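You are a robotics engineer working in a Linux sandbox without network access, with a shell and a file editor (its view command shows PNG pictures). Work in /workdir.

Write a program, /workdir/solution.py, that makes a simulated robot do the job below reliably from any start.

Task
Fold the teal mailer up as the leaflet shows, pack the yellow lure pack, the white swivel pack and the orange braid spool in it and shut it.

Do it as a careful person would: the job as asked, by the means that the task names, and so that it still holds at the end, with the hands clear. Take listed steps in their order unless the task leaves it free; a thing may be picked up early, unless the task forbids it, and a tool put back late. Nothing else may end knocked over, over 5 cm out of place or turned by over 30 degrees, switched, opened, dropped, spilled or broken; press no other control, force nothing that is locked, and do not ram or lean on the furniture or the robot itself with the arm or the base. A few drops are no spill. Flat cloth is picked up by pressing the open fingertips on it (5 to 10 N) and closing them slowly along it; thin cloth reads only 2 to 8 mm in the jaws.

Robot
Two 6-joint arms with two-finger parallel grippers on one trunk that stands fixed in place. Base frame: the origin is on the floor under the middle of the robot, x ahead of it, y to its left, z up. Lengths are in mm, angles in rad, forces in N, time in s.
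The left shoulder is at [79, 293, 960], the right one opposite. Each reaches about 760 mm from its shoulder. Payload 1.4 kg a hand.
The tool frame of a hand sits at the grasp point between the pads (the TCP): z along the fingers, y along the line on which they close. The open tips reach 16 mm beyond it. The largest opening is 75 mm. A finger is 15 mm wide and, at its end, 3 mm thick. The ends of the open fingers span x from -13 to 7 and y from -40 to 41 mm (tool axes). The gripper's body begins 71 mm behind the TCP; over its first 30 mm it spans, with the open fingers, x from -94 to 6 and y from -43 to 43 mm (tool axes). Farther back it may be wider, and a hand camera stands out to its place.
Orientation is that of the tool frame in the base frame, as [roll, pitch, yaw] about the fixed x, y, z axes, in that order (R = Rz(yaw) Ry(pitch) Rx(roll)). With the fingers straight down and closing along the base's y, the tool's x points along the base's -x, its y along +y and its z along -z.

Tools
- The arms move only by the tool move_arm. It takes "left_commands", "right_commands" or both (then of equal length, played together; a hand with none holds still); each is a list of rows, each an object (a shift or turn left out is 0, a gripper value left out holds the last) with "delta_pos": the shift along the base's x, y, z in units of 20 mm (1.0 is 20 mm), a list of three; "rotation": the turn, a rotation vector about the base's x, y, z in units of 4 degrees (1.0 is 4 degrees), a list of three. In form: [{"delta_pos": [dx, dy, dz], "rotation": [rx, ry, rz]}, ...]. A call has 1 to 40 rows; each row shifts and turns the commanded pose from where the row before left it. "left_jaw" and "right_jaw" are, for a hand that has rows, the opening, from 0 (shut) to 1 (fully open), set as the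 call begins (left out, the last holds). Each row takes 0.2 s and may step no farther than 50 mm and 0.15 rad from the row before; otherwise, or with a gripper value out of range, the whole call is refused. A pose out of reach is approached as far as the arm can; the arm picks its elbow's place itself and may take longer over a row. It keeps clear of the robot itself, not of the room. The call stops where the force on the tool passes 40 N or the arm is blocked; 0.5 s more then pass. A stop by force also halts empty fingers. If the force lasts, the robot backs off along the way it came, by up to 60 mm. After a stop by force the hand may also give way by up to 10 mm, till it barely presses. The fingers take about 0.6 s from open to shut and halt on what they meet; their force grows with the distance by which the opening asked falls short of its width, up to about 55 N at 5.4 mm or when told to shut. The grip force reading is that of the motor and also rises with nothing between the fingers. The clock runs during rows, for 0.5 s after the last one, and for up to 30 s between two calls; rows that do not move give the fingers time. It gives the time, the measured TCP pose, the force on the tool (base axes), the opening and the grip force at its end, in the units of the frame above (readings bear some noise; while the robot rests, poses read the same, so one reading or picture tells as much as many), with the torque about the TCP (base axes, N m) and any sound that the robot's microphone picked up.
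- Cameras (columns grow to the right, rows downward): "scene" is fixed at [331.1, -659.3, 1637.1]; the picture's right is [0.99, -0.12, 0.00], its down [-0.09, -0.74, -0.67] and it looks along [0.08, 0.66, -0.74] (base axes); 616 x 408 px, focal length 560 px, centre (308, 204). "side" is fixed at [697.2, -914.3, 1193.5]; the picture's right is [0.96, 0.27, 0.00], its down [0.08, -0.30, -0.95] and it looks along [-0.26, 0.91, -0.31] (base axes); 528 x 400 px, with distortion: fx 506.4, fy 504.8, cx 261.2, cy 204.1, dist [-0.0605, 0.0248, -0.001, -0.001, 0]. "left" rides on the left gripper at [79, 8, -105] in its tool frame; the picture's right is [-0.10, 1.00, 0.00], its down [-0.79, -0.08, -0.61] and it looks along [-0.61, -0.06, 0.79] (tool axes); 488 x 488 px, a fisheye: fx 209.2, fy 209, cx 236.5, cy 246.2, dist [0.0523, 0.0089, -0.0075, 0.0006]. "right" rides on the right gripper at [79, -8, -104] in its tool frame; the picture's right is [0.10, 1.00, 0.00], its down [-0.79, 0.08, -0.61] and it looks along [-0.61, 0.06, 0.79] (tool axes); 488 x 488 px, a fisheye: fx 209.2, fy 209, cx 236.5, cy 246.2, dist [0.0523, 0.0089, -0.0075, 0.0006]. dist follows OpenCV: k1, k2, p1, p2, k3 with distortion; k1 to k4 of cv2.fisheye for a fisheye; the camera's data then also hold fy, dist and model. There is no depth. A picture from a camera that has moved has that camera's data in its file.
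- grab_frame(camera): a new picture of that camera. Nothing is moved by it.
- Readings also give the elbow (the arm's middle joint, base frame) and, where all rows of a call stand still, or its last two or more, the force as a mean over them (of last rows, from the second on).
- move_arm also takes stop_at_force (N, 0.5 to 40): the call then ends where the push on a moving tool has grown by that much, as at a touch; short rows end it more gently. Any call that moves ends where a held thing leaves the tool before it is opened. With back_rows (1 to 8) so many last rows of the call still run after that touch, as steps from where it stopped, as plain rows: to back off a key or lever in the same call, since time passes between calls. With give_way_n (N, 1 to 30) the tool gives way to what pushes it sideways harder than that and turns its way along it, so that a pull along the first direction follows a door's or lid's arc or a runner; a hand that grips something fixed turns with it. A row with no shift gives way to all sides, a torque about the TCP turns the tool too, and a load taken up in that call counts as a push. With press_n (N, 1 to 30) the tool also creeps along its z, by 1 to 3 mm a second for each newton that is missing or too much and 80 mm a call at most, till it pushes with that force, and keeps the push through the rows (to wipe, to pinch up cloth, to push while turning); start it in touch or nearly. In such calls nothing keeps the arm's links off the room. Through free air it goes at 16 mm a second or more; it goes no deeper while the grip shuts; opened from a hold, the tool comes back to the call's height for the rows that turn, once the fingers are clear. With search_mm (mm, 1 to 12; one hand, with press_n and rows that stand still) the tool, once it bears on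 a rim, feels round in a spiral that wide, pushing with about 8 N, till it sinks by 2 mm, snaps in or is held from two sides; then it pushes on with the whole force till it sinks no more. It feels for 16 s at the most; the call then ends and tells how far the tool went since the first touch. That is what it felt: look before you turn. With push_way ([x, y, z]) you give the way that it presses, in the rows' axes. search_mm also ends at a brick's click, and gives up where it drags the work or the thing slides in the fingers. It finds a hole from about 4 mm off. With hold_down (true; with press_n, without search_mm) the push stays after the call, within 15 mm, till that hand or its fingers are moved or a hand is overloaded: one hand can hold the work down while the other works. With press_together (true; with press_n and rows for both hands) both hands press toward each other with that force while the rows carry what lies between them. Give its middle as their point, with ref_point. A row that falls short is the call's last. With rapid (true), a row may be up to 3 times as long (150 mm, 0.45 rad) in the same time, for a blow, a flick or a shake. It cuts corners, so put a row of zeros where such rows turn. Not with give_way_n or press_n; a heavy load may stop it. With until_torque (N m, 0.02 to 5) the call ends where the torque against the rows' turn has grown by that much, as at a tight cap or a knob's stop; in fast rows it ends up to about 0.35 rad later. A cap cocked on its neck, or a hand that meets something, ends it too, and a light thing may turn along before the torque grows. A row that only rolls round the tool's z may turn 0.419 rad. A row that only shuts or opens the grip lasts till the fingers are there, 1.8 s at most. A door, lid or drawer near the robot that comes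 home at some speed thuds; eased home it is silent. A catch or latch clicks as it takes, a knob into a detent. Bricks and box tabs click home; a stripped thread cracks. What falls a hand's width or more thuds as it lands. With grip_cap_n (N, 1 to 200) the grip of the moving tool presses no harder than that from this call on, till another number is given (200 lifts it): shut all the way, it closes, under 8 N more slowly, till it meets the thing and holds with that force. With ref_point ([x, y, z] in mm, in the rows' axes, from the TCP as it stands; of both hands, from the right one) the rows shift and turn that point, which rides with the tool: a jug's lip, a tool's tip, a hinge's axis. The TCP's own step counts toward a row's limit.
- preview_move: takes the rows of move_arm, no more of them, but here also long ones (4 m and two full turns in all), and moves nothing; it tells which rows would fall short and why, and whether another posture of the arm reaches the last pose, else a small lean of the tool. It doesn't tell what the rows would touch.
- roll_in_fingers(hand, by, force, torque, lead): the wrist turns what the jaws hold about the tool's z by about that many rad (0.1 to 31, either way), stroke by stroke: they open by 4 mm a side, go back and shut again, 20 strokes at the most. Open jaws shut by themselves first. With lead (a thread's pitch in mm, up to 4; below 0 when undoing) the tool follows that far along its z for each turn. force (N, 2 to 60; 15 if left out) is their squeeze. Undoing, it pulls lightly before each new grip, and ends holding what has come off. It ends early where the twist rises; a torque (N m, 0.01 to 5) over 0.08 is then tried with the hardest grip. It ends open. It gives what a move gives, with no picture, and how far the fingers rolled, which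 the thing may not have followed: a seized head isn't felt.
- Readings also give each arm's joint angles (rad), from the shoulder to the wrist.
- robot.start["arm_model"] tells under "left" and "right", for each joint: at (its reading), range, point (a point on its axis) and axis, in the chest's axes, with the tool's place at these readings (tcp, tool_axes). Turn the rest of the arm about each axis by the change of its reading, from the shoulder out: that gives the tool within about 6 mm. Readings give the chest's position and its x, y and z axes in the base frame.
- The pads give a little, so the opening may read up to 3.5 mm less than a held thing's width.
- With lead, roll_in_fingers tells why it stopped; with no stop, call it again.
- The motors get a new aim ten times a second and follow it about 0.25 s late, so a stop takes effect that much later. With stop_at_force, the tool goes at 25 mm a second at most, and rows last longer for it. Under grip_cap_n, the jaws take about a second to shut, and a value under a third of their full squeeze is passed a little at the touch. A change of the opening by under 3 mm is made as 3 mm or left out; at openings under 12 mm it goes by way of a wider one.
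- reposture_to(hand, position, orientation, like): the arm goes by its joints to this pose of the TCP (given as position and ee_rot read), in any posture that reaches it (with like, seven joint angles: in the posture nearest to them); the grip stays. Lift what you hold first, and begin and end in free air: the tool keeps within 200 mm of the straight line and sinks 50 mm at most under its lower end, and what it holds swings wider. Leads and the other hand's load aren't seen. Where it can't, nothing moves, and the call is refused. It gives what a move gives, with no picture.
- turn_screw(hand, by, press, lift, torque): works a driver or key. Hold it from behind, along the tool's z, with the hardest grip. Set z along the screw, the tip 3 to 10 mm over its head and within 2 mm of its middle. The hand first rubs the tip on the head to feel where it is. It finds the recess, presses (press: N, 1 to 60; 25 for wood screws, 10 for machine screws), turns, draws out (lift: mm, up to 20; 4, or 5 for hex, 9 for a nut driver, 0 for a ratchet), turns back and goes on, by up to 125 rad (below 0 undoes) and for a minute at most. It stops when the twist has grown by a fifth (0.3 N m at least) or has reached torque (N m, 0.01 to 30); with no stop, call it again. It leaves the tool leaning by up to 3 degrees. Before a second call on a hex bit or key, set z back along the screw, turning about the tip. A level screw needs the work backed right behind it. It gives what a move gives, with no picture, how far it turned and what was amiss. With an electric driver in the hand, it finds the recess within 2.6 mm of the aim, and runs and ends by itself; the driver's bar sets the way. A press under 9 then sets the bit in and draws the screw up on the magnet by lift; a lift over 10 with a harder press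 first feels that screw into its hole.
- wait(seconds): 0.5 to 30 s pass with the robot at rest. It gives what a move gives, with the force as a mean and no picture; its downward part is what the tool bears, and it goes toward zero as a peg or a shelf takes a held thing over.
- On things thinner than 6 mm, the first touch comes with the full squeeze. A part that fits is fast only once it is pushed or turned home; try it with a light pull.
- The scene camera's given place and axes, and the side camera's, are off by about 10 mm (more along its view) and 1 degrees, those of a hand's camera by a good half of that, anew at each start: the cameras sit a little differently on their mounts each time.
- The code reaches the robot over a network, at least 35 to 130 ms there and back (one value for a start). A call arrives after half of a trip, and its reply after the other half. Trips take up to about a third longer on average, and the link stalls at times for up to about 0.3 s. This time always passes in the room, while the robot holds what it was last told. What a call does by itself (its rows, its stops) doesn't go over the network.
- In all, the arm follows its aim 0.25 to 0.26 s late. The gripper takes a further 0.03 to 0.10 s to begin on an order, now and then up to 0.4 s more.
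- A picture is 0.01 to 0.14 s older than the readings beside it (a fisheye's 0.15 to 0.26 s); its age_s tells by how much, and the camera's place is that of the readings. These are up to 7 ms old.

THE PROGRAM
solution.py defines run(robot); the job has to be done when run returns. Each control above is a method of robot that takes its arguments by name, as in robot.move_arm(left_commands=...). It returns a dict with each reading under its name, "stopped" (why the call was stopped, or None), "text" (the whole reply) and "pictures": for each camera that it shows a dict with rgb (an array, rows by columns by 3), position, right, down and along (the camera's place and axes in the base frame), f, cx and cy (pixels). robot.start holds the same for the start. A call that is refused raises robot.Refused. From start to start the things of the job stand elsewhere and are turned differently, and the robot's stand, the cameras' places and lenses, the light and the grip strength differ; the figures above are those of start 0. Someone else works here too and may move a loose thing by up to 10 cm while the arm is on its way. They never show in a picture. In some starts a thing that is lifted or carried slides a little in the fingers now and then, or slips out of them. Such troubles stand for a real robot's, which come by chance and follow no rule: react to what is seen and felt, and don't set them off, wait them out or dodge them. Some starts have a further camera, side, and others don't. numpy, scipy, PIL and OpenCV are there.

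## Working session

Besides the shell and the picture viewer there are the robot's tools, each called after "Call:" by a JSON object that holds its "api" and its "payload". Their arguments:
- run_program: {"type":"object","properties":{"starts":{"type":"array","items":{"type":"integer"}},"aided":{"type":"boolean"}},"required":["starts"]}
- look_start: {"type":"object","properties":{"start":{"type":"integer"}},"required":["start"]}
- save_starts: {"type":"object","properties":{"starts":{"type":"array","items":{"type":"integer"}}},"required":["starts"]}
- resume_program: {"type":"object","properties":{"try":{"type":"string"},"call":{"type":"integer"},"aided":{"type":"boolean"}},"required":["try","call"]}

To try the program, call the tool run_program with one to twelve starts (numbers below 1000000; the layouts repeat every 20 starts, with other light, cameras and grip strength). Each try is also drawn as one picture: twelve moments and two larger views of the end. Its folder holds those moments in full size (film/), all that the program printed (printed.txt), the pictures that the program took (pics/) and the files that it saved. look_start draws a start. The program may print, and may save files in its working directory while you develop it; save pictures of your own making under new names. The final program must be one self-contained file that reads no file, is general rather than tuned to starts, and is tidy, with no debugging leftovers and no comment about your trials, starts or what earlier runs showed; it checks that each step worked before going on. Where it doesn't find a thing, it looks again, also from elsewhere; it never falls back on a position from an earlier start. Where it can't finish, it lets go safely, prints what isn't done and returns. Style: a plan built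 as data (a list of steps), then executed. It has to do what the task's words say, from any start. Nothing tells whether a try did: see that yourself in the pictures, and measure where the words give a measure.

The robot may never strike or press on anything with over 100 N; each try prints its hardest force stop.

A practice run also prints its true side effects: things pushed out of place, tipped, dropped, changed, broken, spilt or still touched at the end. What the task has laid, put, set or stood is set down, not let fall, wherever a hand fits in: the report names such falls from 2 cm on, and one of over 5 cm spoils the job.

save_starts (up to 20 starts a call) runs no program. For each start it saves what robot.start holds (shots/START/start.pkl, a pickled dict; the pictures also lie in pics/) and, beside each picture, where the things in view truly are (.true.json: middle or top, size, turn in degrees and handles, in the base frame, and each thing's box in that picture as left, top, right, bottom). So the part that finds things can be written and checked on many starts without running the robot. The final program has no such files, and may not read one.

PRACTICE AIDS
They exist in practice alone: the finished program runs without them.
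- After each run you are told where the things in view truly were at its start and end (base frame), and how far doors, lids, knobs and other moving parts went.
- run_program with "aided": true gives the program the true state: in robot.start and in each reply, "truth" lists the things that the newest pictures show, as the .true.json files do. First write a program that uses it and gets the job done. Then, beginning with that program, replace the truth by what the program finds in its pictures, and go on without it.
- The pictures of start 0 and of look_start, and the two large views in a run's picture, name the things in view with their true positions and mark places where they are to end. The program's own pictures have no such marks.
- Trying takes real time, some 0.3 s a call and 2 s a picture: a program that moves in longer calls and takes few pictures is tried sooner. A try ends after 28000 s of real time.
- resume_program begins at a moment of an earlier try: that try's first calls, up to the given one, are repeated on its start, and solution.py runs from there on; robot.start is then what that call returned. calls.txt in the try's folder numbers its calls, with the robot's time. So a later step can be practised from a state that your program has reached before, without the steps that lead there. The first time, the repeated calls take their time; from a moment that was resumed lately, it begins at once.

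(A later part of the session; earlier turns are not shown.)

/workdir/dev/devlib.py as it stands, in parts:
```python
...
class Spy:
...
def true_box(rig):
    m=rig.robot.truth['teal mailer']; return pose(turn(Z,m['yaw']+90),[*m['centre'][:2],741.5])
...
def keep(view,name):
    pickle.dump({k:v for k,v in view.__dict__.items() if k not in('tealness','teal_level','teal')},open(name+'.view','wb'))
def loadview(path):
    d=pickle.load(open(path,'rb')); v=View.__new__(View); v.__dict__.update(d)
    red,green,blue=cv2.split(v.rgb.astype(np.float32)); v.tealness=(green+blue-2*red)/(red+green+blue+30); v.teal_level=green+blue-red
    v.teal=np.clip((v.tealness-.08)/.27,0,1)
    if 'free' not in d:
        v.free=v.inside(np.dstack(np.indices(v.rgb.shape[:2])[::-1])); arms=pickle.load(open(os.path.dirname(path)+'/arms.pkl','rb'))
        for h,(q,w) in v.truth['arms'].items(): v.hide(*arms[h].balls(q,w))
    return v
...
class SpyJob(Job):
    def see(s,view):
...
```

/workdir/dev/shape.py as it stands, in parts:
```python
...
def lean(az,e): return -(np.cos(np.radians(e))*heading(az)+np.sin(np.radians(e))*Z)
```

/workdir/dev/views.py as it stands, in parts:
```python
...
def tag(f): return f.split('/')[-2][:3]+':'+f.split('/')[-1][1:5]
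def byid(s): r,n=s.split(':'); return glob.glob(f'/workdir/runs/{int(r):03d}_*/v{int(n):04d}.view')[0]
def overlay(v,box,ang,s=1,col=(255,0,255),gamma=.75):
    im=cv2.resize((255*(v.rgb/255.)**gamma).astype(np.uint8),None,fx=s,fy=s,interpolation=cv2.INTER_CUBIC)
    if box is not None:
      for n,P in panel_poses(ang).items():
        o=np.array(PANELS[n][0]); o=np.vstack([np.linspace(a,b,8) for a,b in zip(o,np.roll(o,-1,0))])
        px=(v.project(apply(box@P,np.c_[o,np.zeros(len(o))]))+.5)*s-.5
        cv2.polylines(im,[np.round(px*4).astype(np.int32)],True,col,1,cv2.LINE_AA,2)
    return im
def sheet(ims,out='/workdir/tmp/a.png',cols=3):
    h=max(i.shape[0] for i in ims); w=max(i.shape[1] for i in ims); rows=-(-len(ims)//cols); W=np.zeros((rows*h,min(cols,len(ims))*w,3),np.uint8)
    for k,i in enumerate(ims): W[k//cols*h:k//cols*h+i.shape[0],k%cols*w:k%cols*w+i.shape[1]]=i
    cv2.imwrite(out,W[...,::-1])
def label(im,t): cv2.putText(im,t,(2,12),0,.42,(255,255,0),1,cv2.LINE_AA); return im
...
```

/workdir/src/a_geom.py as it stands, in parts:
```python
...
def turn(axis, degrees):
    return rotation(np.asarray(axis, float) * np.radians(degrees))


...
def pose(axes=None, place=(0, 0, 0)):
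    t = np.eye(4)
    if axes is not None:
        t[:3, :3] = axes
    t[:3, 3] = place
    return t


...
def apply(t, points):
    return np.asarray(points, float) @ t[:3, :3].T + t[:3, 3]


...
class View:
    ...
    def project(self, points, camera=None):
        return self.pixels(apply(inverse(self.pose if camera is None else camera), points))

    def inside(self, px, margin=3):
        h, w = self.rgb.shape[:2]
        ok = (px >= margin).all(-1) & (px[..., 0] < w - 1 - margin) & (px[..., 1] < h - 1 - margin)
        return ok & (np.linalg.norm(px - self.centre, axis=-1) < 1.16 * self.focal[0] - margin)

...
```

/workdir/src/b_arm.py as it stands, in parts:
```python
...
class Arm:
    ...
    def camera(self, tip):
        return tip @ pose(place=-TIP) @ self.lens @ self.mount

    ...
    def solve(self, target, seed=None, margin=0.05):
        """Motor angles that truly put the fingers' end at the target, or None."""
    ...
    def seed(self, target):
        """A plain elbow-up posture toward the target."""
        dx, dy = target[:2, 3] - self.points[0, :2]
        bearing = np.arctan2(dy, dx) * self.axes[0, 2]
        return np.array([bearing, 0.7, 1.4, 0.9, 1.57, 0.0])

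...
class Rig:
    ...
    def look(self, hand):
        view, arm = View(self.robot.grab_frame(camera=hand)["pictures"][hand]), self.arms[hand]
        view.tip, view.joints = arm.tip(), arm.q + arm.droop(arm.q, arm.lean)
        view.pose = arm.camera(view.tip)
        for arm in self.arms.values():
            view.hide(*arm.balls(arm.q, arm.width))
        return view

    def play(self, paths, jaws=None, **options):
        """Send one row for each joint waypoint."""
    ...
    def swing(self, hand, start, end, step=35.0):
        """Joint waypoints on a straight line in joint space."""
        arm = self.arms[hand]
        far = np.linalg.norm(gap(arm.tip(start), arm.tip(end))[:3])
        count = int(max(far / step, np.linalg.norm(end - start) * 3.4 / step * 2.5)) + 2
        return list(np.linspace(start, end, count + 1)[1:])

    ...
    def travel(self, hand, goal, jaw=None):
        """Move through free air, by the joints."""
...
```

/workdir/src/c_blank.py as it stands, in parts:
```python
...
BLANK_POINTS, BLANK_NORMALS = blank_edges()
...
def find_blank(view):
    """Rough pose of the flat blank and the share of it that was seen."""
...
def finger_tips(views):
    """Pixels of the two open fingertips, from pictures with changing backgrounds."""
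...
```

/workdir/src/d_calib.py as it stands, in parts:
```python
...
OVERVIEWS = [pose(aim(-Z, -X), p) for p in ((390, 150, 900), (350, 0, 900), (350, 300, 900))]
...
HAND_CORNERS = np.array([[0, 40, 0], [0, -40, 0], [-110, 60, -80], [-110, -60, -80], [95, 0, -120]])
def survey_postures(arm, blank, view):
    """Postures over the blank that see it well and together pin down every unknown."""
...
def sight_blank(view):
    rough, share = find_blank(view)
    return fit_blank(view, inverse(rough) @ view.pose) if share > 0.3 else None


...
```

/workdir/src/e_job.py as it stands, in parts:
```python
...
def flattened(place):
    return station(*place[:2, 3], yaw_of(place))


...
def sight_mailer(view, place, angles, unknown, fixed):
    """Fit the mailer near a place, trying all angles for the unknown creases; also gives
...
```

Call:
{"api": "run_program", "payload": {"starts": [3,5], "aided": true}}

```text
start 3: the program ran to its end; ended at 954 s after 554 calls; force stops 0; side effects: order front is still touched; picture: runs/062_start3/film.png
truly, at the start (base frame, mm): teal mailer middle [395.0, 191.0, 741.0], turned -107.0 degrees; yellow lure pack middle [460.0, -189.0, 762.0], turned -89.0 degrees; teal mailer inside top [399.0, 189.0, 743.0], turned -107.0 degrees; white swivel pack middle [320.0, -201.0, 761.0], turned -89.0 degrees; orange braid spool middle [391.0, -170.0, 761.0], turned -89.0 degrees; order board middle [392.0, -190.0, 746.0], turned -89.0 degrees; teal mailer front wall middle [316.0, 215.0, 741.0], turned to 0.0 degrees (shut 90.0, open 0.0); teal mailer right front ear middle [284.0, 106.0, 741.0], turned to -0.0 degrees (shut 90.0, open 0.0); teal mailer right outer wall middle [360.0, 73.0, 741.0], turned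 to -0.0 degrees (shut 90.0, open 0.0); teal mailer left front ear middle [351.0, 323.0, 741.0], turned to -0.0 degrees (shut 90.0, open 0.0); teal mailer back wall middle [475.0, 166.0, 741.0], turned to -0.0 degrees (shut 90.0, open 0.0); teal mailer left outer wall middle [431.0, 308.0, 741.0], turned to -0.0 degrees (shut 90.0, open 0.0); teal mailer right wall top middle [350.0, 42.0, 741.0], turned to 0.0 degrees (shut 90.0, open 0.0); teal mailer right back ear middle [440.0, 58.0, 741.0], turned to 0.0 degrees (shut 90.0, open 0.0); teal mailer left wall top middle [441.0, 339.0, 741.0], turned to 0.0 degrees (shut 90.0, open 0.0); teal mailer left back ear middle [507.0, 275.0, 741.0], turned to 0.0 degrees (shut 90.0, open 0.0)
truly, at the end (base frame, mm): teal mailer middle [425.0, 117.0, 742.0], turned -92.0 degrees; yellow lure pack middle [467.0, -174.0, 762.0], turned -90.0 degrees; teal mailer inside top [429.0, 117.0, 743.0], turned -92.0 degrees; white swivel pack middle [320.0, -201.0, 761.0], turned -89.0 degrees; orange braid spool middle [392.0, -170.0, 761.0], turned -89.0 degrees; teal mailer right front ear middle [392.0, 28.0, 769.0], turned to 89.5 degrees (shut 90.0, open 0.0); teal mailer right inner wall middle [423.0, 31.0, 771.0], turned to 87.0 degrees (shut 90.0, open 0.0); teal mailer right wall top middle [422.0, 27.0, 799.0], turned to 92.3 degrees (shut 90.0, open 0.0); teal mailer front wall middle [371.0, 119.0, 770.0], turned to 89.6 degrees (shut 90.0, open 0.0); teal mailer right outer wall middle [422.0, 23.0, 771.0], turned to 89.5 degrees (shut 90.0, open 0.0); teal mailer right back ear middle [453.0, 26.0, 770.0], turned to 89.5 degrees (shut 90.0, open 0.0); teal mailer back wall middle [479.0, 115.0, 771.0], turned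 to 89.4 degrees (shut 90.0, open 0.0); teal mailer left lid wing middle [493.0, 218.0, 852.0], turned to 0.2 degrees (shut 90.0, open 0.0); teal mailer right lid wing middle [487.0, 12.0, 852.0], turned to 0.1 degrees (shut 90.0, open 0.0); teal mailer left wall top middle [427.0, 207.0, 799.0], turned to 93.6 degrees (shut 90.0, open 0.0); teal mailer lid middle [490.0, 115.0, 851.0], turned to -11.0 degrees (shut 90.0, open 0.0)
truly, parts that move: teal mailer front wall turns from 90 (shut) to 0 (open) degrees: 0 at the start, 0 to 141.3 on the way, 89.6 at the end; teal mailer right front ear turns from 90 (shut) to 0 (open) degrees: -0 at the start, -13.6 to 137.2 on the way, 89.5 at the end; teal mailer right outer wall turns from 90 (shut) to 0 (open) degrees: -0 at the start, -0 to 90.4 on the way, 89.5 at the end; teal mailer left front ear turns from 90 (shut) to 0 (open) degrees: -0 at the start, -13.6 to 145.4 on the way, 89.5 at the end; teal mailer back wall turns from 90 (shut) to 0 (open) degrees: -0 at the start, -0.1 to 160.1 on the way, 89.4 at the end; teal mailer left outer wall turns from 90 (shut) to 0 (open) degrees: -0 at the start, -0.8 to 90.4 on the way, 89.5 at the end; teal mailer right wall top turns from 90 (shut) to 0 (open) degrees: 0 at the start, -0.1 to 94 on the way, 92.3 at the end; teal mailer right back ear turns from 90 (shut) to 0 (open) degrees: 0 at the start, -75.4 to 127.6 on the way, 89.5 at the end
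[392.8 196.6 741.4] -16.32 {'left': (16, np.float64(0.77), np.float64(2.52)), 'right': (16, np.float64(0.93), np.float64(2.87))}
0:71   | 1:162   | 2:184  f13 | 3:207  t13 | 4:270  b96 l-12 lbe-43 rbe-43 | 5:318  f84 | 6:354  f89 b88 lfe86 | Not yet done: fold the left back ear in.
7:383  lbe77 | 8:411  rfe81 | 9:426  b83 rbe75 | SOUND 480 click, click
10:485  b88 rfe90 rbe89 ro90 rr93 ri87 | STOP 526 roll_side:346 stopped in row 2 (left hand): the held thing left the tool; the commanded pose is now the 
STOP 534 roll_side:346 stopped in row 2 (left hand): the held thing left the tool; the commanded pose is now the 
SOUND 535 click, click
11:554  lbe90 lo90 lr94 li86 | 645 s

start 5: the program ran to its end; ended at 924 s after 590 calls; force stops 1, the hardest at 40 N; side effects: order front is still touched; picture: runs/062_start5/film.png
truly, at the start (base frame, mm): teal mailer middle [382.0, 134.0, 741.0], turned -77.0 degrees; yellow lure pack middle [496.0, -172.0, 762.0], turned -82.0 degrees; teal mailer inside top [386.0, 135.0, 743.0], turned -77.0 degrees; white swivel pack middle [359.0, -201.0, 761.0], turned -82.0 degrees; orange braid spool middle [426.0, -161.0, 761.0], turned -82.0 degrees; teal mailer front wall middle [301.0, 116.0, 741.0], turned to 0.0 degrees (shut 90.0, open 0.0); teal mailer left front ear middle [277.0, 227.0, 741.0], turned to -0.0 degrees (shut 90.0, open 0.0); teal mailer right front ear middle [327.0, 5.0, 741.0], turned to -0.0 degrees (shut 90.0, open 0.0); teal mailer left outer wall middle [355.0, 253.0, 741.0], turned to -0.0 degrees (shut 90.0, open 0.0); teal mailer right outer wall middle [409.0, 14.0, 741.0], turned to -0.0 degrees (shut 90.0, open 0.0); teal mailer left wall top middle [348.0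, 285.0, 741.0], turned to 0.0 degrees (shut 90.0, open 0.0); teal mailer back wall middle [463.0, 152.0, 741.0], turned to -0.0 degrees (shut 90.0, open 0.0); teal mailer right wall top middle [416.0, -17.0, 741.0], turned to 0.0 degrees (shut 90.0, open 0.0); teal mailer left back ear middle [437.0, 262.0, 741.0], turned to 0.0 degrees (shut 90.0, open 0.0); teal mailer left inner wall middle [341.0, 316.0, 741.0], turned to 0.0 degrees (shut 90.0, open 0.0); teal mailer right back ear middle [486.0, 41.0, 741.0], turned to 0.0 degrees (shut 90.0, open 0.0)
truly, at the end (base frame, mm): teal mailer middle [393.0, 117.0, 742.0], turned -91.0 degrees; yellow lure pack middle [496.0, -172.0, 762.0], turned -82.0 degrees; teal mailer inside top [397.0, 117.0, 743.0], turned -91.0 degrees; white swivel pack middle [359.0, -201.0, 761.0], turned -82.0 degrees; orange braid spool middle [434.0, -134.0, 761.0], turned -83.0 degrees; teal mailer right front ear middle [361.0, 27.0, 769.0], turned to 89.5 degrees (shut 90.0, open 0.0); teal mailer front wall middle [339.0, 118.0, 770.0], turned to 90.0 degrees (shut 90.0, open 0.0); teal mailer right inner wall middle [391.0, 30.0, 772.0], turned to 92.9 degrees (shut 90.0, open 0.0); teal mailer right wall top middle [391.0, 26.0, 800.0], turned to 86.4 degrees (shut 90.0, open 0.0); teal mailer right outer wall middle [391.0, 23.0, 771.0], turned to 89.5 degrees (shut 90.0, open 0.0); teal mailer right back ear middle [421.0, 26.0, 770.0], turned to 89.5 degrees (shut 90.0, open 0.0); teal mailer back wall middle [447.0, 115.0, 771.0], turned to 89.4 degrees (shut 90.0, open 0.0); teal mailer left lid wing middle [461.0, 218.0, 852.0], turned to 0.1 degrees (shut 90.0, open 0.0); teal mailer left wall top middle [395.0,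 207.0, 799.0], turned to 93.5 degrees (shut 90.0, open 0.0); teal mailer left front ear middle [365.0, 207.0, 769.0], turned to 89.5 degrees (shut 90.0, open 0.0); teal mailer lid middle [458.0, 115.0, 851.0], turned to -11.0 degrees (shut 90.0, open 0.0)
truly, parts that move: teal mailer front wall turns from 90 (shut) to 0 (open) degrees: 0 at the start, 0 to 143.8 on the way, 90 at the end; teal mailer left front ear turns from 90 (shut) to 0 (open) degrees: -0 at the start, -20.8 to 137.2 on the way, 89.5 at the end; teal mailer right front ear turns from 90 (shut) to 0 (open) degrees: -0 at the start, -20.8 to 137.6 on the way, 89.5 at the end; teal mailer left outer wall turns from 90 (shut) to 0 (open) degrees: -0 at the start, -0.3 to 90.4 on the way, 89.5 at the end; teal mailer right outer wall turns from 90 (shut) to 0 (open) degrees: -0 at the start, -0 to 90.5 on the way, 89.5 at the end; teal mailer left wall top turns from 90 (shut) to 0 (open) degrees: 0 at the start, 0 to 98.8 on the way, 93.5 at the end; teal mailer back wall turns from 90 (shut) to 0 (open) degrees: -0 at the start, -0.1 to 160.3 on the way, 89.4 at the end; teal mailer right wall top turns from 90 (shut) to 0 (open) degrees: 0 at the start, -0.1 to 97.9 on the way, 86.4 at the end
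[400.5 136.6 741.4] 12.87 {'left': (15, np.float64(1.23), np.float64(3.84)), 'right': (12, np.float64(1.34), np.float64(4.15))}
0:69   | 1:168   | STOP 180 start_front_wall:97 start_flap:83 stopped in row 8 (left hand): the force on the tool passed its limit at 40 N (the readings
Trouble trying to bend the front wall's edge up: the arm was stopped: stopped in row 8 (left hand): the force on the tool passed its limit at 40 N (the readings are from after the stop); the commanded pose is now the measured one.
2:209  f8 | 3:232  t12 | 4:296  b96 l-11 lbe-44 rbe-44 | 5:342  f86 b92 lfe-8 rfe-8 | 6:382  lfe81 | 7:398  b85 lbe75 | 8:430  rfe82 | 9:445  rbe78 | STOP 487 roll_side:346 stopped in row 2 (right hand): the held thing left the tool; the commanded pose is now the
STOP 493 roll_side:346 stopped in row 2 (right hand): the held thing left the tool; the commanded pose is now the
SOUND 498 click, click
10:516  rfe90 rbe89 ro90 rr86 ri93 | STOP 564 roll_side:347 stopped in row 2 (left hand): the held thing left the tool; the commanded pose is now the 
STOP 567 roll_side:346 stopped in row 2 (left hand): the held thing left the tool; the commanded pose is now the 
SOUND 572 click, click
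11:590  f90 b89 lfe90 lbe90 lo90 lr94 li86 | 607 s
```

```bash
cd /workdir; cat runs/062_start5/log.txt | cut -c1-170 | head -120
```

```text
== find the mailer and learn the arms
== lay the blank out
. 72 see l lay_out_blank:50   e 12,-11,-5 0,0,1  box 382,134 13 
. 81 see l lay_out_blank:50   e 13,0,7 0,1,2  box 350,171 11 
. 93 see l lay_out_blank:50   e 12,-15,-2 0,0,0  box 276,244 62 
. 102 see l lay_out_blank:50   e 7,-11,6 1,0,2  box 337,181 64 
. 111 see l lay_out_blank:50   e 8,-11,6 0,0,2  box 355,169 66 
. 122 see l lay_out_blank:50   e -5,-10,3 1,0,-1  box 318,176 83 
. 131 see l lay_out_blank:50   e 5,-12,4 1,0,2  box 362,167 86 
. 141 see l lay_out_blank:50   e -5,-10,2 0,0,0  box 342,163 95 
. 150 see l lay_out_blank:50   e 1,-16,4 1,0,2  box 366,162 97 
. 159 see l lay_out_blank:50   e -8,-9,2 0,0,0  box 347,150 106 
. 168 see l lay_out_blank:50   e -1,-14,4 1,0,2  box 364,161 107 
== bend the front wall's edge up
. 170 see l start_flap:78   e -7,-13,-11 0,0,2  box 364,161 107 
. 186 see l    e -12,-23,2 -1,0,1 f~4/0 box 362,161 107 
. 188 see l start_flap:78   e -7,-21,-10 2,1,-1  box 362,161 107 
. 199 0 l -81,10,2 m -1,3,9 w67 f -4,0,28 box 363,160 107 f=2
. 200 3 l -79,11,2 m 1,4,8 w67 f -4,2,29 box 363,160 107 f=5
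. 201 6 l -78,11,4 m 1,4,7 w66 f -3,1,28 box 363,160 107 f=8
. 202 10.0 l -77,11,6 m 2,4,7 w66 f -4,1,30 box 363,160 107 f=13
. 203 15.0 l -76,11,8 m 3,4,7 w66 f -3,3,31 box 363,160 107 f=18
. 204 20.0 l -74,12,8 m 3,5,4 w65 f -2,2,30 box 363,160 107 f=25
. 205 25.0 l -68,11,9 m 8,5,2 w54 f 0,2,30 box 363,160 107 f=8
. 209 see l start_flap:93   e -2,-17,1 0,0,0 f~8/8 box 365,159 107 
== bend the tuck's edge up
. 211 see l start_flap:78   e 1,-13,-3 0,0,-1  box 365,159 107 
. 222 0 l 233,-13,1 m 0,3,2 w68 f 3,-1,24 box 365,160 107 
. 223 3 l 233,-13,2 m 2,3,2 w68 f 5,1,26 box 365,160 107 t=4
. 224 6 l 233,-13,4 m 2,3,2 w67 f 4,2,25 box 365,160 107 t=9
. 225 10.0 l 231,-14,7 m 1,3,2 w67 f 4,3,28 box 365,160 107 t=13
. 226 13.666666666666666 l 230,-14,9 m 1,3,2 w67 f 5,2,32 box 365,160 107 t=18
. 227 17.333333333333332 l 229,-13,11 m 1,3,2 w66 f 4,2,31 box 365,160 107 t=23
. 228 21.0 l 228,-14,13 m 0,3,2 w65 f 2,2,32 box 365,160 107 t=28
. 232 see l start_flap:93   e 0,-14,1 0,0,0 t~10/12 box 365,159 107 t=12
== raise the back wall
. 235 see r raise_back_wall:113   e 1,-22,1 0,0,0  box 365,159 107 
. 239 see l raise_back_wall:115   e 0,-20,-1 0,0,0  box 365,160 107 
. 270 see l raise_back_wall:124   e -7,-20,-2 0,0,-2 b~66/67 box 365,159 107 b=67 t=16
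. 289 held 15.733034063862732 l 11,-19,16 m 6,1,-4 w0 f 11,2,20 box 366,159 107 b=160 l=-26 t=13 lbe=-76 rbe=-76
. 296 see r raise_back_wall:138   e -2,-21,3 -1,0,1 b~93/96 l~-8/-11 lbe~-46/-44 rbe~-47/-44 box 365,158 107 b=96 l=-11 lbe=-44 rbe=-44
== raise the front wall
. 300 see l raise_front_wall:146   e -5,-21,-5 0,0,0  box 365,158 107 
. 305 see r raise_front_wall:149   e 0,-19,-1 0,0,0  box 365,158 107 b=92
. 341 see r raise_front_wall:160   e 1,-25,2 -2,1,2 f~82/86 lfe~-0/-8 rfe~-1/-8 box 365,159 106 f=86 lfe=-8 rfe=-8
== fold the left front ear in
. 344 see l take_hold:174   e -10,-20,-1 0,0,1 lfe~-0/-8 rfe~-1/-8 box 365,159 106 
. 352 holds -52 31 29 2.3 box 366,154 106 f=89
. 359 see r take_hold:174   e 10,20,1 1,0,2 lfe~-0/-8 rfe~-1/-8 box 399,131 0 f=86 b=89
. 365 holds -52 -53 36 2.5 box 392,134 2 f=89
. 369 see l hold_for:239   e 21,-4,4 0,0,0 lfe~-1/-8 rfe~-1/-8 box 401,117 0 
. 369 holds -56 -34 33 2.5 box 401,117 0 
. 371 see l fold_ear:259   e 22,4,1 -1,1,2 lfe~-1/-8 rfe~-1/-8 box 401,117 0 
. 379 held l -11,77,15 m -8,3,-7 w0 f 2,2,-1 box 401,116 0 lfe=137
. 382 see l fold_ear:272   e 24,2,6 1,-1,-1 lfe~75/81 box 401,116 0 lfe=81
== fold the left back ear in
. 382 holds -58 -39 31 2.5 box 401,116 0 
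. 384 see l fold_ear:259   e 22,4,0 0,0,1  box 401,116 0 
. 395 held l 47,78,17 m 3,3,-5 w0 f -3,1,1 box 401,115 0 b=85 lbe=127
. 398 see l fold_ear:272   e 22,3,3 1,0,-1 lbe~76/75 box 401,115 0 lbe=75
== fold the right front ear in
. 406 see l take_hold:174   e 20,-7,4 -1,-1,-3  box 405,198 0 f=86
. 414 holds -59 56 26 2.3 box 399,194 -3 f=88
. 417 see r hold_for:239   e 19,21,6 1,0,0  box 399,194 -3 
. 417 holds -55 34 23 2.3 box 399,194 -3 
. 419 see r fold_ear:259   e 25,8,3 1,1,-2  box 399,194 -3 
. 427 held r -3,-58,26 m -3,3,0 w0 f -2,-3,2 box 400,194 -3 rfe=138
. 430 see r fold_ear:272   e 24,1,4 -1,-1,1 rfe~77/82 box 400,194 -3 rfe=82
== fold the right back ear in
. 430 holds -59 54 26 2.3 box 400,194 -3 
. 432 see r fold_ear:259   e 22,2,-8 -1,0,0  box 400,194 -3 
. 442 held r 48,-68,18 m 2,0,1 w0 f -2,-2,2 box 400,194 -3 b=83 rbe=132
. 445 see r fold_ear:272   e 23,3,4 -1,-1,1 lbe~84/75 rbe~78/78 box 400,194 -3 rbe=78
== roll the right side over its ears
. 445 holds -58 52 27 2.3 box 400,194 -3 
. 447 see r nudge_back_wall:286   e 15,9,1 1,0,1 lbe~84/75 box 400,194 -3 
. 458 nudge r 78,-74,27 m 0,-3,-8 w0 f 6,0,-1 box 400,193 -3 z1 t1 b=93
. 461 see r roll_side:320   e 22,3,-5 0,0,-1 b~93/92 lbe~85/75 box 400,193 -3 
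. 472 under r 26,-207,5 m 9,-1,4 w0 f -1,-3,5 box 399,201 -2 ro=5 rr=3 ri=2
. 479 see r roll_side:335   e 22,6,0 0,0,-1 lbe~85/75 ro~91/90 box 400,201 -2 b=89 rfe=90 rbe=90 ro=90 rr=9 ri=7
. 483 over r 23,-67,47 m 0,-1,-2 w58 f -1,-2,2 box 400,201 -2 b=85 rr=84 ri=11
. 484 down r 22,-64,14 m 0,2,-5 w54 f -3,-3,2 box 400,201 -2 rr=97 ri=29
. 496 14 r 20,-86,11 m 0,-4,-7 w14 f 1,3,-2 box 400,201 -2 f=89 rr=69 ri=109
. 497 shut 6.1 r 20,-85,12 m 0,-5,-6 w9 f 2,3,1 box 400,200 -2 
. 498 drag 7.1 r 20,-85,8 m 0,-3,-1 w9 f 0,-1,8 box 400,200 -2 b=88 rr=80 ri=100
. 500 open r 21,-89,6 m 1,-6,-3 w30 f -1,-2,4 box 400,200 -2 
. 512 rim r 7,-71,26 m -15,12,-38 w0 f 2,5,11 box 400,200 -2 rr=87 ri=94
. 516 see r roll_side:369   e 21,13,6 0,0,2 lbe~86/75 ro~90/90 rr~95/86 ri~95/93 box 400,198 -2 
== roll the left side over its ears
. 524 see r take_hold:174   e 11,19,0 1,0,2 lbe~86/75 box 402,118 -3 
. 530 holds -55 -55 33 2.3 box 395,120 -1 
. 533 see l hold_for:239   e 22,-3,4 0,-1,-1  box 395,120 -1 
. 533 holds -57 -38 29 2.3 box 395,120 -1 
. 535 see l roll_side:320   e 20,4,0 -1,1,1  box 395,120 -1 
. 546 under l 17,216,0 m 3,6,-1 w0 f 1,4,0 box 393,114 -2 lo=4 lr=2 li=2
. 553 see l roll_side:335   e 21,3,0 0,0,1 lo~92/90 box 393,115 -2 lfe=90 lbe=90 lo=90 lr=16 li=8
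. 557 over l 17,77,46 m -3,0,-2 w58 f 0,0,1 box 393,115 -2 lr=82 li=13
. 558 down l 17,71,16 m -3,-5,-2 w54 f -2,0,1 box 393,115 -2 lr=99 li=28
. 570 14 l 16,91,15 m -3,1,-3 w14 f 1,-1,-1 box 393,116 -2 lr=70 li=107
. 571 shut 3.7 l 14,93,14 m -5,3,-3 w9 f 2,0,1 box 393,116 -2 li=110
. 572 drag 4.6 l 14,93,5 m -5,1,-4 w9 f -1,-1,7 box 393,116 -2 lr=81 li=99
. 574 open l 15,98,5 m -5,6,-4 w30 f -2,1,4 box 393,116 -2 
. 586 rim l 19,91,62 m -1,1,-1 w0 f -2,0,21 box 393,116 -1 lr=95 li=86
. 590 see l roll_side:369   e 17,-7,7 0,-1,-3 lo~90/90 li~94/86 box 393,117 -1 b=89
```

```bash
cd /workdir/dev; python - <<'E'
from views import *
for f0 in ('062_start3','062_start5'):
    last={}
    for f in sorted(glob.glob(f'/workdir/runs/{f0}/v*.view')):
        t=loadview(f).truth
        for n in ITEMS:
            if n in t['all']:
                c=t['all'][n]['centre']
                if n in last and np.abs(np.subtract(c,last[n][0])).max()>1.5: print(f0,n,last[n],c,f[-9:],t['where'])
                if n not in last or n in t['fresh']: last[n]=(c,f[-9:])
E
```

```text
062_start3 yellow lure pack ([460.0, -189.0, 762.0], '0434.view') [467.0, -174.0, 762.0] 0452.view ['roll_side:335']
062_start5 orange braid spool ([426.0, -161.0, 761.0], '0461.view') [434.0, -134.0, 761.0] 0479.view ['roll_side:335']
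```

```bash
cd /workdir; cat > solution.py <<'E'
import sys; sys.path.insert(0,'/workdir/dev')
from devlib import *
import d_calib
def extra(arm, blank, view, n):
    low, high = np.array([[-90, -170, 55, -60, -55, -120], [150, 190, 150, 35, 55, 120]], float)
    if arm.name == "right": low[1], high[1] = -230, 60
    rng=np.random.default_rng(1); out=[]
    while len(out)<n:
        *shift, outward, sideways, roll = low + (high - low) * rng.random(6)
        place = blank[:3, 3] + shift; dx, dy = place[:2] - arm.points[0, :2]
        target = pose(turn(Z, np.degrees(np.arctan2(dy, dx))) @ turn(Y, outward) @ turn(X, sideways) @ turn(Z, roll) @ aim(-Z, -X), place)
        px = view.project(apply(blank, BLANK_POINTS), arm.camera(target)); corners = apply(target, HAND_CORNERS)
        if ((view.inside(px) & (px[:, 1] < 270)).mean() < 0.5 or corners[:, 2].min() < TABLE + 55 or corners[:, 0].min() < 210 or corners[:, 0].max() > 610): continue
        q = arm.solve(target, arm.seed(target), 0.15)
        if q is not None: out.append(q)
    tour=[arm.wanted]
    while out: tour.append(out.pop(int(np.argmin([np.linalg.norm(q - tour[-1]) for q in out]))))
    return tour[1:]
def run(robot):
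    rig=Rig(Spy(robot)); rig.travel("right", PARK["right"], OPENING); rig.travel("left", OVERVIEWS[0], OPENING)
    blank,share=find_blank(rig.look("left")); data={}
    pickle.dump(rig.arms,open('arms.pkl','wb'))
    for h in HANDS:
        arm=rig.arms[h]; v0=rig.look(h); data[h]=[]; vs=[]
        post=survey_postures(arm,blank,v0)
        for i,q in enumerate(post+extra(arm,blank,v0,16)):
            path=rig.swing(h,arm.wanted,q)
            if min(apply(arm.tip(w), HAND_CORNERS)[:, 2].min() for w in path) < TABLE + 45: continue
            rig.play({h: path + [q] * 2}, {h: OPENING}); v=rig.look(h); cam=sight_blank(v); vs.append(v)
            data[h].append(dict(q=arm.q.copy(),lean=arm.lean.copy(),cam=cam,extra=i>=len(post),reading=arm.reading,n=rig.robot.n))
        data[h+'tips']=finger_tips(vs[:16]); keep(vs[0],h); rig.travel(h,PARK[h])
    data['blank']=blank; data['true']=true_box(rig); pickle.dump(data,open('survey.pkl','wb'))
E
cd dev; cat > ../tmp/v5.py <<'E'
import sys; sys.path.insert(0,'/workdir/dev')
from views import *
class R: pass
ims=[]
for a in sys.argv[1:]:
    v=loadview(byid(a)); t=v.truth; job=Job(R()); job.box,job.angles=t['prior']; job.unknown=set(t['unknown']); job.fixed=set(t['fixed']); ok=job.see(v)
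    fit,m=sight_mailer(v,flattened(job.box),job.angles,set(),job.fixed)
    print(a,ok,fit.share,fit.count,{k:round(x,3) for k,x in fit.doubt.items() if type(k)==int})
    ims.append(label(overlay(v,job.box,job.angles,1.5)[:600],a))
sheet(ims,cols=2)
E
sed -i "s#def byid(s): r,n=s.split(':'); return glob.glob(f'/workdir/runs/{int(r):03d}_\*/v{int(n):04d}.view')\[0\]#def byid(s): r,n=s.split(':'); r,_,st=r.partition('_'); return glob.glob(f'/workdir/runs/{int(r):03d}_start{st or chr(42)}/v{int(n):04d}.view')[0]#" views.py; python ../tmp/v5.py 62_5:170 62_5:209
```

```text
62_5:170 True 0.8797250859106529 256 {0: np.float64(0.225), 1: np.float64(0.404), 2: np.float64(0.6), 3: np.float64(0.004), 4: np.float64(0.007), 5: np.float64(0.002)}
62_5:209 True 0.8556149732620321 160 {0: np.float64(0.33), 1: np.float64(0.546), 2: np.float64(0.693), 3: np.float64(0.004), 4: np.float64(0.008), 5: np.float64(0.002)}
```

View /workdir/tmp/a.png

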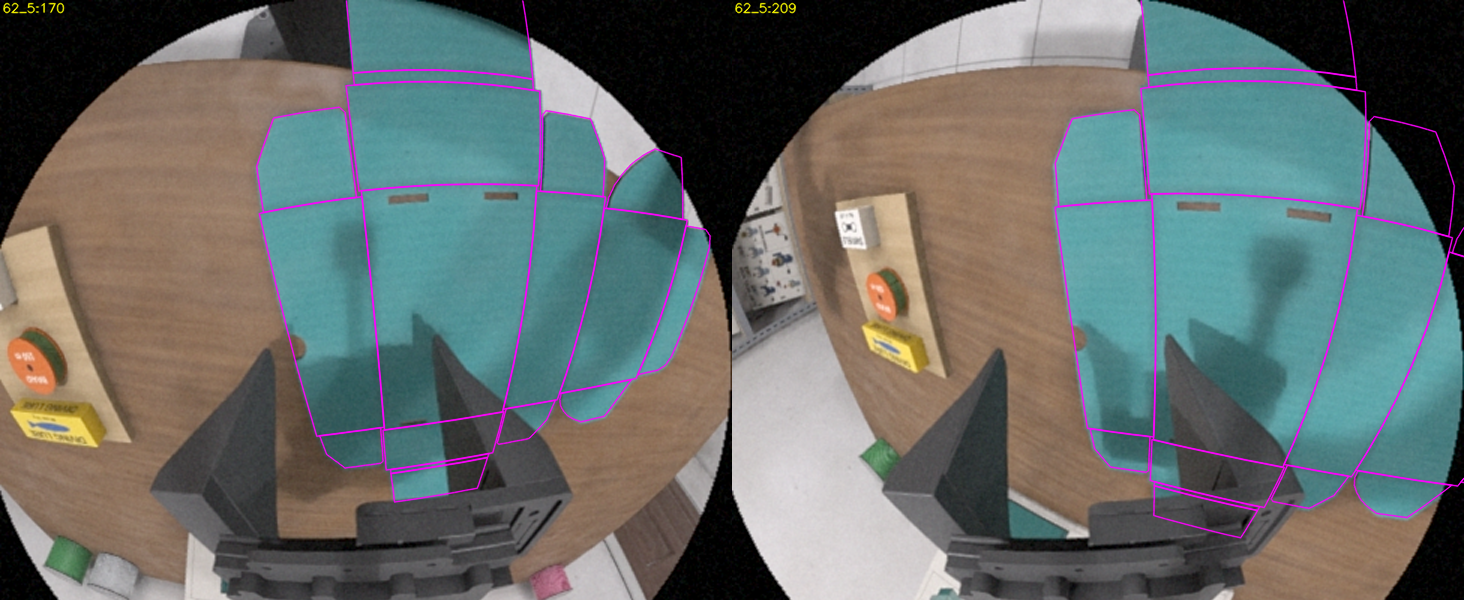

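Call:
{"api": "run_program", "payload": {"starts": [5,3,12,17], "aided": true}}

```text
start 5: the program ran to its end; ended at 199 s after 133 calls; force stops 0; side effects: none; picture: runs/063_start5/film.png
truly, at the start (base frame, mm): teal mailer middle [382.0, 134.0, 741.0], turned -77.0 degrees; yellow lure pack middle [496.0, -172.0, 762.0], turned -82.0 degrees; teal mailer inside top [386.0, 135.0, 743.0], turned -77.0 degrees; white swivel pack middle [359.0, -201.0, 761.0], turned -82.0 degrees; orange braid spool middle [426.0, -161.0, 761.0], turned -82.0 degrees; teal mailer front wall middle [301.0, 116.0, 741.0], turned to 0.0 degrees (shut 90.0, open 0.0); teal mailer left front ear middle [277.0, 227.0, 741.0], turned to -0.0 degrees (shut 90.0, open 0.0); teal mailer right front ear middle [327.0, 5.0, 741.0], turned to -0.0 degrees (shut 90.0, open 0.0); teal mailer left outer wall middle [355.0, 253.0, 741.0], turned to -0.0 degrees (shut 90.0, open 0.0); teal mailer right outer wall middle [409.0, 14.0, 741.0], turned to -0.0 degrees (shut 90.0, open 0.0); teal mailer left wall top middle [348.0, 285.0, 741.0], turned to 0.0 degrees (shut 90.0, open 0.0); teal mailer back wall middle [463.0, 152.0, 741.0], turned to -0.0 degrees (shut 90.0, open 0.0); teal mailer right wall top middle [416.0, -17.0, 741.0], turned to 0.0 degrees (shut 90.0, open 0.0); teal mailer left back ear middle [437.0, 262.0, 741.0], turned to 0.0 degrees (shut 90.0, open 0.0); teal mailer left inner wall middle [341.0, 316.0, 741.0], turned to 0.0 degrees (shut 90.0, open 0.0); teal mailer right back ear middle [486.0, 41.0, 741.0], turned to 0.0 degrees (shut 90.0, open 0.0)
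truly, at the end (base frame, mm): teal mailer middle [382.0, 134.0, 741.0], turned -77.0 degrees; yellow lure pack middle [496.0, -172.0, 762.0], turned -82.0 degrees; teal mailer inside top [386.0, 135.0, 743.0], turned -77.0 degrees; white swivel pack middle [359.0, -201.0, 761.0], turned -82.0 degrees; orange braid spool middle [426.0, -161.0, 761.0], turned -82.0 degrees; teal mailer left inner wall middle [341.0, 316.0, 741.0], turned to 0.0 degrees (shut 90.0, open 0.0); teal mailer left wall top middle [348.0, 285.0, 741.0], turned to 0.0 degrees (shut 90.0, open 0.0); order board middle [429.0, -181.0, 746.0], turned -82.0 degrees; teal mailer left outer wall middle [355.0, 253.0, 741.0], turned to -0.0 degrees (shut 90.0, open 0.0); teal mailer left front ear middle [277.0, 227.0, 741.0], turned to -0.0 degrees (shut 90.0, open 0.0); teal mailer left back ear middle [437.0, 262.0, 741.0], turned to 0.0 degrees (shut 90.0, open 0.0); teal mailer left lid wing middle [520.0, 270.0, 741.0], turned to 0.0 degrees (shut 90.0, open 0.0); teal mailer right inner wall middle [423.0, -48.0, 741.0], turned to 0.0 degrees (shut 90.0, open 0.0); teal mailer front wall middle [301.0, 116.0, 741.0], turned to 0.0 degrees (shut 90.0, open 0.0); teal mailer right wall top middle [416.0, -17.0, 741.0], turned to 0.0 degrees (shut 90.0, open 0.0); teal mailer back wall middle [463.0, 152.0, 741.0], turned to -0.0 degrees (shut 90.0, open 0.0)
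truly, parts that move: teal mailer front wall turns from 90 (shut) to 0 (open) degrees: 0 at the start, 0 to 0 on the way, 0 at the end; teal mailer left front ear turns from 90 (shut) to 0 (open) degrees: -0 at the start, -0 to -0 on the way, -0 at the end; teal mailer right front ear turns from 90 (shut) to 0 (open) degrees: -0 at the start, -0 to -0 on the way, -0 at the end; teal mailer left outer wall turns from 90 (shut) to 0 (open) degrees: -0 at the start, -0 to -0 on the way, -0 at the end; teal mailer right outer wall turns from 90 (shut) to 0 (open) degrees: -0 at the start, -0 to -0 on the way, -0 at the end; teal mailer left wall top turns from 90 (shut) to 0 (open) degrees: 0 at the start, 0 to 0 on the way, 0 at the end; teal mailer back wall turns from 90 (shut) to 0 (open) degrees: -0 at the start, -0 to -0 on the way, -0 at the end; teal mailer right wall top turns from 90 (shut) to 0 (open) degrees: 0 at the start, 0 to 0 on the way, 0 at the end

start 3: the program ran to its end; ended at 204 s after 135 calls; force stops 0; side effects: none; picture: runs/063_start3/film.png
truly, at the start (base frame, mm): teal mailer middle [395.0, 191.0, 741.0], turned -107.0 degrees; yellow lure pack middle [460.0, -189.0, 762.0], turned -89.0 degrees; teal mailer inside top [399.0, 189.0, 743.0], turned -107.0 degrees; white swivel pack middle [320.0, -201.0, 761.0], turned -89.0 degrees; orange braid spool middle [391.0, -170.0, 761.0], turned -89.0 degrees; order board middle [392.0, -190.0, 746.0], turned -89.0 degrees; teal mailer front wall middle [316.0, 215.0, 741.0], turned to 0.0 degrees (shut 90.0, open 0.0); teal mailer right front ear middle [284.0, 106.0, 741.0], turned to -0.0 degrees (shut 90.0, open 0.0); teal mailer right outer wall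 middle [360.0, 73.0, 741.0], turned to -0.0 degrees (shut 90.0, open 0.0); teal mailer left front ear middle [351.0, 323.0, 741.0], turned to -0.0 degrees (shut 90.0, open 0.0); teal mailer back wall middle [475.0, 166.0, 741.0], turned to -0.0 degrees (shut 90.0, open 0.0); teal mailer left outer wall middle [431.0, 308.0, 741.0], turned to -0.0 degrees (shut 90.0, open 0.0); teal mailer right wall top middle [350.0, 42.0, 741.0], turned to 0.0 degrees (shut 90.0, open 0.0); teal mailer right back ear middle [440.0, 58.0, 741.0], turned to 0.0 degrees (shut 90.0, open 0.0); teal mailer left wall top middle [441.0, 339.0, 741.0], turned to 0.0 degrees (shut 90.0, open 0.0); teal mailer left back ear middle [507.0, 275.0, 741.0], turned to 0.0 degrees (shut 90.0, open 0.0)
truly, at the end (base frame, mm): teal mailer middle [395.0, 191.0, 741.0], turned -107.0 degrees; yellow lure pack middle [460.0, -189.0, 762.0], turned -89.0 degrees; teal mailer inside top [399.0, 189.0, 743.0], turned -107.0 degrees; white swivel pack middle [320.0, -201.0, 761.0], turned -89.0 degrees; orange braid spool middle [391.0, -170.0, 761.0], turned -89.0 degrees; teal mailer left front ear middle [351.0, 323.0, 741.0], turned to -0.0 degrees (shut 90.0, open 0.0); order board middle [392.0, -190.0, 746.0], turned -89.0 degrees; teal mailer left inner wall middle [450.0, 369.0, 741.0], turned to 0.0 degrees (shut 90.0, open 0.0); teal mailer left wall top middle [441.0, 339.0, 741.0], turned to 0.0 degrees (shut 90.0, open 0.0); teal mailer left outer wall middle [431.0, 308.0, 741.0], turned to -0.0 degrees (shut 90.0, open 0.0); teal mailer front wall middle [316.0, 215.0, 741.0], turned to 0.0 degrees (shut 90.0, open 0.0); teal mailer left back ear middle [507.0, 275.0, 741.0], turned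 to 0.0 degrees (shut 90.0, open 0.0); teal mailer back wall middle [475.0, 166.0, 741.0], turned to -0.0 degrees (shut 90.0, open 0.0); teal mailer right front ear middle [284.0, 106.0, 741.0], turned to -0.0 degrees (shut 90.0, open 0.0); teal mailer right inner wall middle [341.0, 12.0, 741.0], turned to 0.0 degrees (shut 90.0, open 0.0); teal mailer left lid wing middle [583.0, 241.0, 741.0], turned to 0.0 degrees (shut 90.0, open 0.0)
truly, parts that move: teal mailer front wall turns from 90 (shut) to 0 (open) degrees: 0 at the start, 0 to 0 on the way, 0 at the end; teal mailer right front ear turns from 90 (shut) to 0 (open) degrees: -0 at the start, -0 to -0 on the way, -0 at the end; teal mailer right outer wall turns from 90 (shut) to 0 (open) degrees: -0 at the start, -0 to -0 on the way, -0 at the end; teal mailer left front ear turns from 90 (shut) to 0 (open) degrees: -0 at the start, -0 to -0 on the way, -0 at the end; teal mailer back wall turns from 90 (shut) to 0 (open) degrees: -0 at the start, -0 to -0 on the way, -0 at the end; teal mailer left outer wall turns from 90 (shut) to 0 (open) degrees: -0 at the start, -0 to -0 on the way, -0 at the end; teal mailer right wall top turns from 90 (shut) to 0 (open) degrees: 0 at the start, 0 to 0 on the way, 0 at the end; teal mailer right back ear turns from 90 (shut) to 0 (open) degrees: 0 at the start, 0 to 0 on the way, 0 at the end

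start 12: the program ran to its end; ended at 199 s after 135 calls; force stops 0; side effects: none; picture: runs/063_start12/film.png
truly, at the start (base frame, mm): teal mailer middle [377.0, 129.0, 741.0], turned -110.0 degrees; yellow lure pack middle [514.0, -192.0, 762.0], turned -99.0 degrees; teal mailer inside top [380.0, 128.0, 743.0], turned -110.0 degrees; white swivel pack middle [374.0, -181.0, 761.0], turned -99.0 degrees; orange braid spool middle [450.0, -162.0, 761.0], turned -99.0 degrees; teal mailer right front ear middle [261.0, 51.0, 741.0], turned to -0.0 degrees (shut 90.0, open 0.0); teal mailer front wall middle [299.0, 158.0, 741.0], turned to 0.0 degrees (shut 90.0, open 0.0); teal mailer right outer wall middle [334.0, 14.0, 741.0], turned to -0.0 degrees (shut 90.0, open 0.0); teal mailer right wall top middle [323.0, -16.0, 741.0], turned to 0.0 degrees (shut 90.0, open 0.0); teal mailer right inner wall middle [312.0, -46.0, 741.0], turned to 0.0 degrees (shut 90.0, open 0.0); teal mailer right back ear middle [414.0, -5.0, 741.0], turned to 0.0 degrees (shut 90.0, open 0.0); teal mailer back wall middle [455.0, 101.0, 741.0], turned to -0.0 degrees (shut 90.0, open 0.0); teal mailer left front ear middle [339.0, 264.0, 741.0], turned to -0.0 degrees (shut 90.0, open 0.0); teal mailer left outer wall middle [419.0, 244.0, 741.0], turned to -0.0 degrees (shut 90.0, open 0.0); teal mailer right lid wing middle [496.0, -25.0, 741.0], turned to 0.0 degrees (shut 90.0, open 0.0); teal mailer left wall top middle [430.0, 275.0, 741.0], turned to 0.0 degrees (shut 90.0, open 0.0)
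truly, at the end (base frame, mm): teal mailer middle [377.0, 129.0, 741.0], turned -110.0 degrees; yellow lure pack middle [514.0, -192.0, 762.0], turned -99.0 degrees; teal mailer inside top [380.0, 128.0, 743.0], turned -110.0 degrees; white swivel pack middle [374.0, -181.0, 761.0], turned -99.0 degrees; orange braid spool middle [450.0, -162.0, 761.0], turned -99.0 degrees; teal mailer left front ear middle [339.0, 264.0, 741.0], turned to -0.0 degrees (shut 90.0, open 0.0); teal mailer left inner wall middle [441.0, 305.0, 741.0], turned to 0.0 degrees (shut 90.0, open 0.0); teal mailer left wall top middle [430.0, 275.0, 741.0], turned to 0.0 degrees (shut 90.0, open 0.0); order board middle [447.0, -182.0, 746.0], turned -99.0 degrees; teal mailer left outer wall middle [419.0, 244.0, 741.0], turned to -0.0 degrees (shut 90.0, open 0.0); teal mailer front wall middle [299.0, 158.0, 741.0], turned to 0.0 degrees (shut 90.0, open 0.0); teal mailer right inner wall middle [312.0, -46.0, 741.0], turned to 0.0 degrees (shut 90.0, open 0.0); teal mailer left back ear middle [492.0, 208.0, 741.0], turned to 0.0 degrees (shut 90.0, open 0.0); teal mailer right wall top middle [323.0, -16.0, 741.0], turned to 0.0 degrees (shut 90.0, open 0.0); teal mailer right back ear middle [414.0, -5.0, 741.0], turned to 0.0 degrees (shut 90.0, open 0.0); teal mailer right outer wall middle [334.0, 14.0, 741.0], turned to -0.0 degrees (shut 90.0, open 0.0)
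truly, parts that move: teal mailer right front ear turns from 90 (shut) to 0 (open) degrees: -0 at the start, -0 to -0 on the way, -0 at the end; teal mailer front wall turns from 90 (shut) to 0 (open) degrees: 0 at the start, 0 to 0 on the way, 0 at the end; teal mailer right outer wall turns from 90 (shut) to 0 (open) degrees: -0 at the start, -0 to -0 on the way, -0 at the end; teal mailer right wall top turns from 90 (shut) to 0 (open) degrees: 0 at the start, 0 to 0 on the way, 0 at the end; teal mailer right inner wall turns from 90 (shut) to 0 (open) degrees: 0 at the start, 0 to 0 on the way, 0 at the end; teal mailer right back ear turns from 90 (shut) to 0 (open) degrees: 0 at the start, 0 to 0 on the way, 0 at the end; teal mailer back wall turns from 90 (shut) to 0 (open) degrees: -0 at the start, -0 to -0 on the way, -0 at the end; teal mailer left front ear turns from 90 (shut) to 0 (open) degrees: -0 at the start, -0 to -0 on the way, -0 at the end

start 17: the program ran to its end; ended at 204 s after 135 calls; force stops 0; side effects: none; picture: runs/063_start17/film.png
truly, at the start (base frame, mm): teal mailer middle [400.0, 106.0, 741.0], turned -128.0 degrees; yellow lure pack middle [480.0, -193.0, 762.0], turned -88.0 degrees; teal mailer inside top [403.0, 103.0, 743.0], turned -128.0 degrees; white swivel pack middle [341.0, -207.0, 761.0], turned -88.0 degrees; orange braid spool middle [412.0, -175.0, 761.0], turned -88.0 degrees; teal mailer right front ear middle [265.0, 68.0, 741.0], turned to -0.0 degrees (shut 90.0, open 0.0); order board middle [412.0, -195.0, 746.0], turned -88.0 degrees; teal mailer right outer wall middle [324.0, 10.0, 741.0], turned to -0.0 degrees (shut 90.0, open 0.0); teal mailer right wall top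 middle [304.0, -15.0, 741.0], turned to 0.0 degrees (shut 90.0, open 0.0); teal mailer right inner wall middle [284.0, -40.0, 741.0], turned to 0.0 degrees (shut 90.0, open 0.0); teal mailer front wall middle [335.0, 157.0, 741.0], turned to 0.0 degrees (shut 90.0, open 0.0); teal mailer right back ear middle [393.0, -34.0, 741.0], turned to 0.0 degrees (shut 90.0, open 0.0); teal mailer right lid wing middle [465.0, -78.0, 741.0], turned to 0.0 degrees (shut 90.0, open 0.0); teal mailer back wall middle [465.0, 54.0, 741.0], turned to -0.0 degrees (shut 90.0, open 0.0); teal mailer left front ear middle [407.0, 246.0, 741.0], turned to -0.0 degrees (shut 90.0, open 0.0); teal mailer left outer wall middle [476.0, 202.0, 741.0], turned to -0.0 degrees (shut 90.0, open 0.0)
truly, at the end (base frame, mm): teal mailer middle [400.0, 106.0, 741.0], turned -128.0 degrees; yellow lure pack middle [480.0, -193.0, 762.0], turned -88.0 degrees; teal mailer inside top [403.0, 103.0, 743.0], turned -128.0 degrees; white swivel pack middle [341.0, -207.0, 761.0], turned -88.0 degrees; orange braid spool middle [412.0, -175.0, 761.0], turned -88.0 degrees; order board middle [412.0, -195.0, 746.0], turned -88.0 degrees; teal mailer left front ear middle [407.0, 246.0, 741.0], turned to -0.0 degrees (shut 90.0, open 0.0); teal mailer front wall middle [335.0, 157.0, 741.0], turned to 0.0 degrees (shut 90.0, open 0.0); teal mailer left inner wall middle [516.0, 252.0, 741.0], turned to 0.0 degrees (shut 90.0, open 0.0); teal mailer left wall top middle [496.0, 227.0, 741.0], turned to 0.0 degrees (shut 90.0, open 0.0); teal mailer right inner wall middle [284.0, -40.0, 741.0], turned to 0.0 degrees (shut 90.0, open 0.0); teal mailer left outer wall middle [476.0, 202.0, 741.0], turned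 to -0.0 degrees (shut 90.0, open 0.0); teal mailer right lid wing middle [465.0, -78.0, 741.0], turned to 0.0 degrees (shut 90.0, open 0.0); teal mailer right back ear middle [393.0, -34.0, 741.0], turned to 0.0 degrees (shut 90.0, open 0.0); teal mailer right wall top middle [304.0, -15.0, 741.0], turned to 0.0 degrees (shut 90.0, open 0.0); teal mailer right outer wall middle [324.0, 10.0, 741.0], turned to -0.0 degrees (shut 90.0, open 0.0)
truly, parts that move: teal mailer right front ear turns from 90 (shut) to 0 (open) degrees: -0 at the start, -0 to -0 on the way, -0 at the end; teal mailer right outer wall turns from 90 (shut) to 0 (open) degrees: -0 at the start, -0 to -0 on the way, -0 at the end; teal mailer right wall top turns from 90 (shut) to 0 (open) degrees: 0 at the start, 0 to 0 on the way, 0 at the end; teal mailer right inner wall turns from 90 (shut) to 0 (open) degrees: 0 at the start, 0 to 0 on the way, 0 at the end; teal mailer front wall turns from 90 (shut) to 0 (open) degrees: 0 at the start, 0 to 0 on the way, 0 at the end; teal mailer right back ear turns from 90 (shut) to 0 (open) degrees: 0 at the start, 0 to 0 on the way, 0 at the end; teal mailer right lid wing turns from 90 (shut) to 0 (open) degrees: 0 at the start, 0 to 0 on the way, 0 at the end; teal mailer back wall turns from 90 (shut) to 0 (open) degrees: -0 at the start, -0 to -0 on the way, -0 at the end
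```

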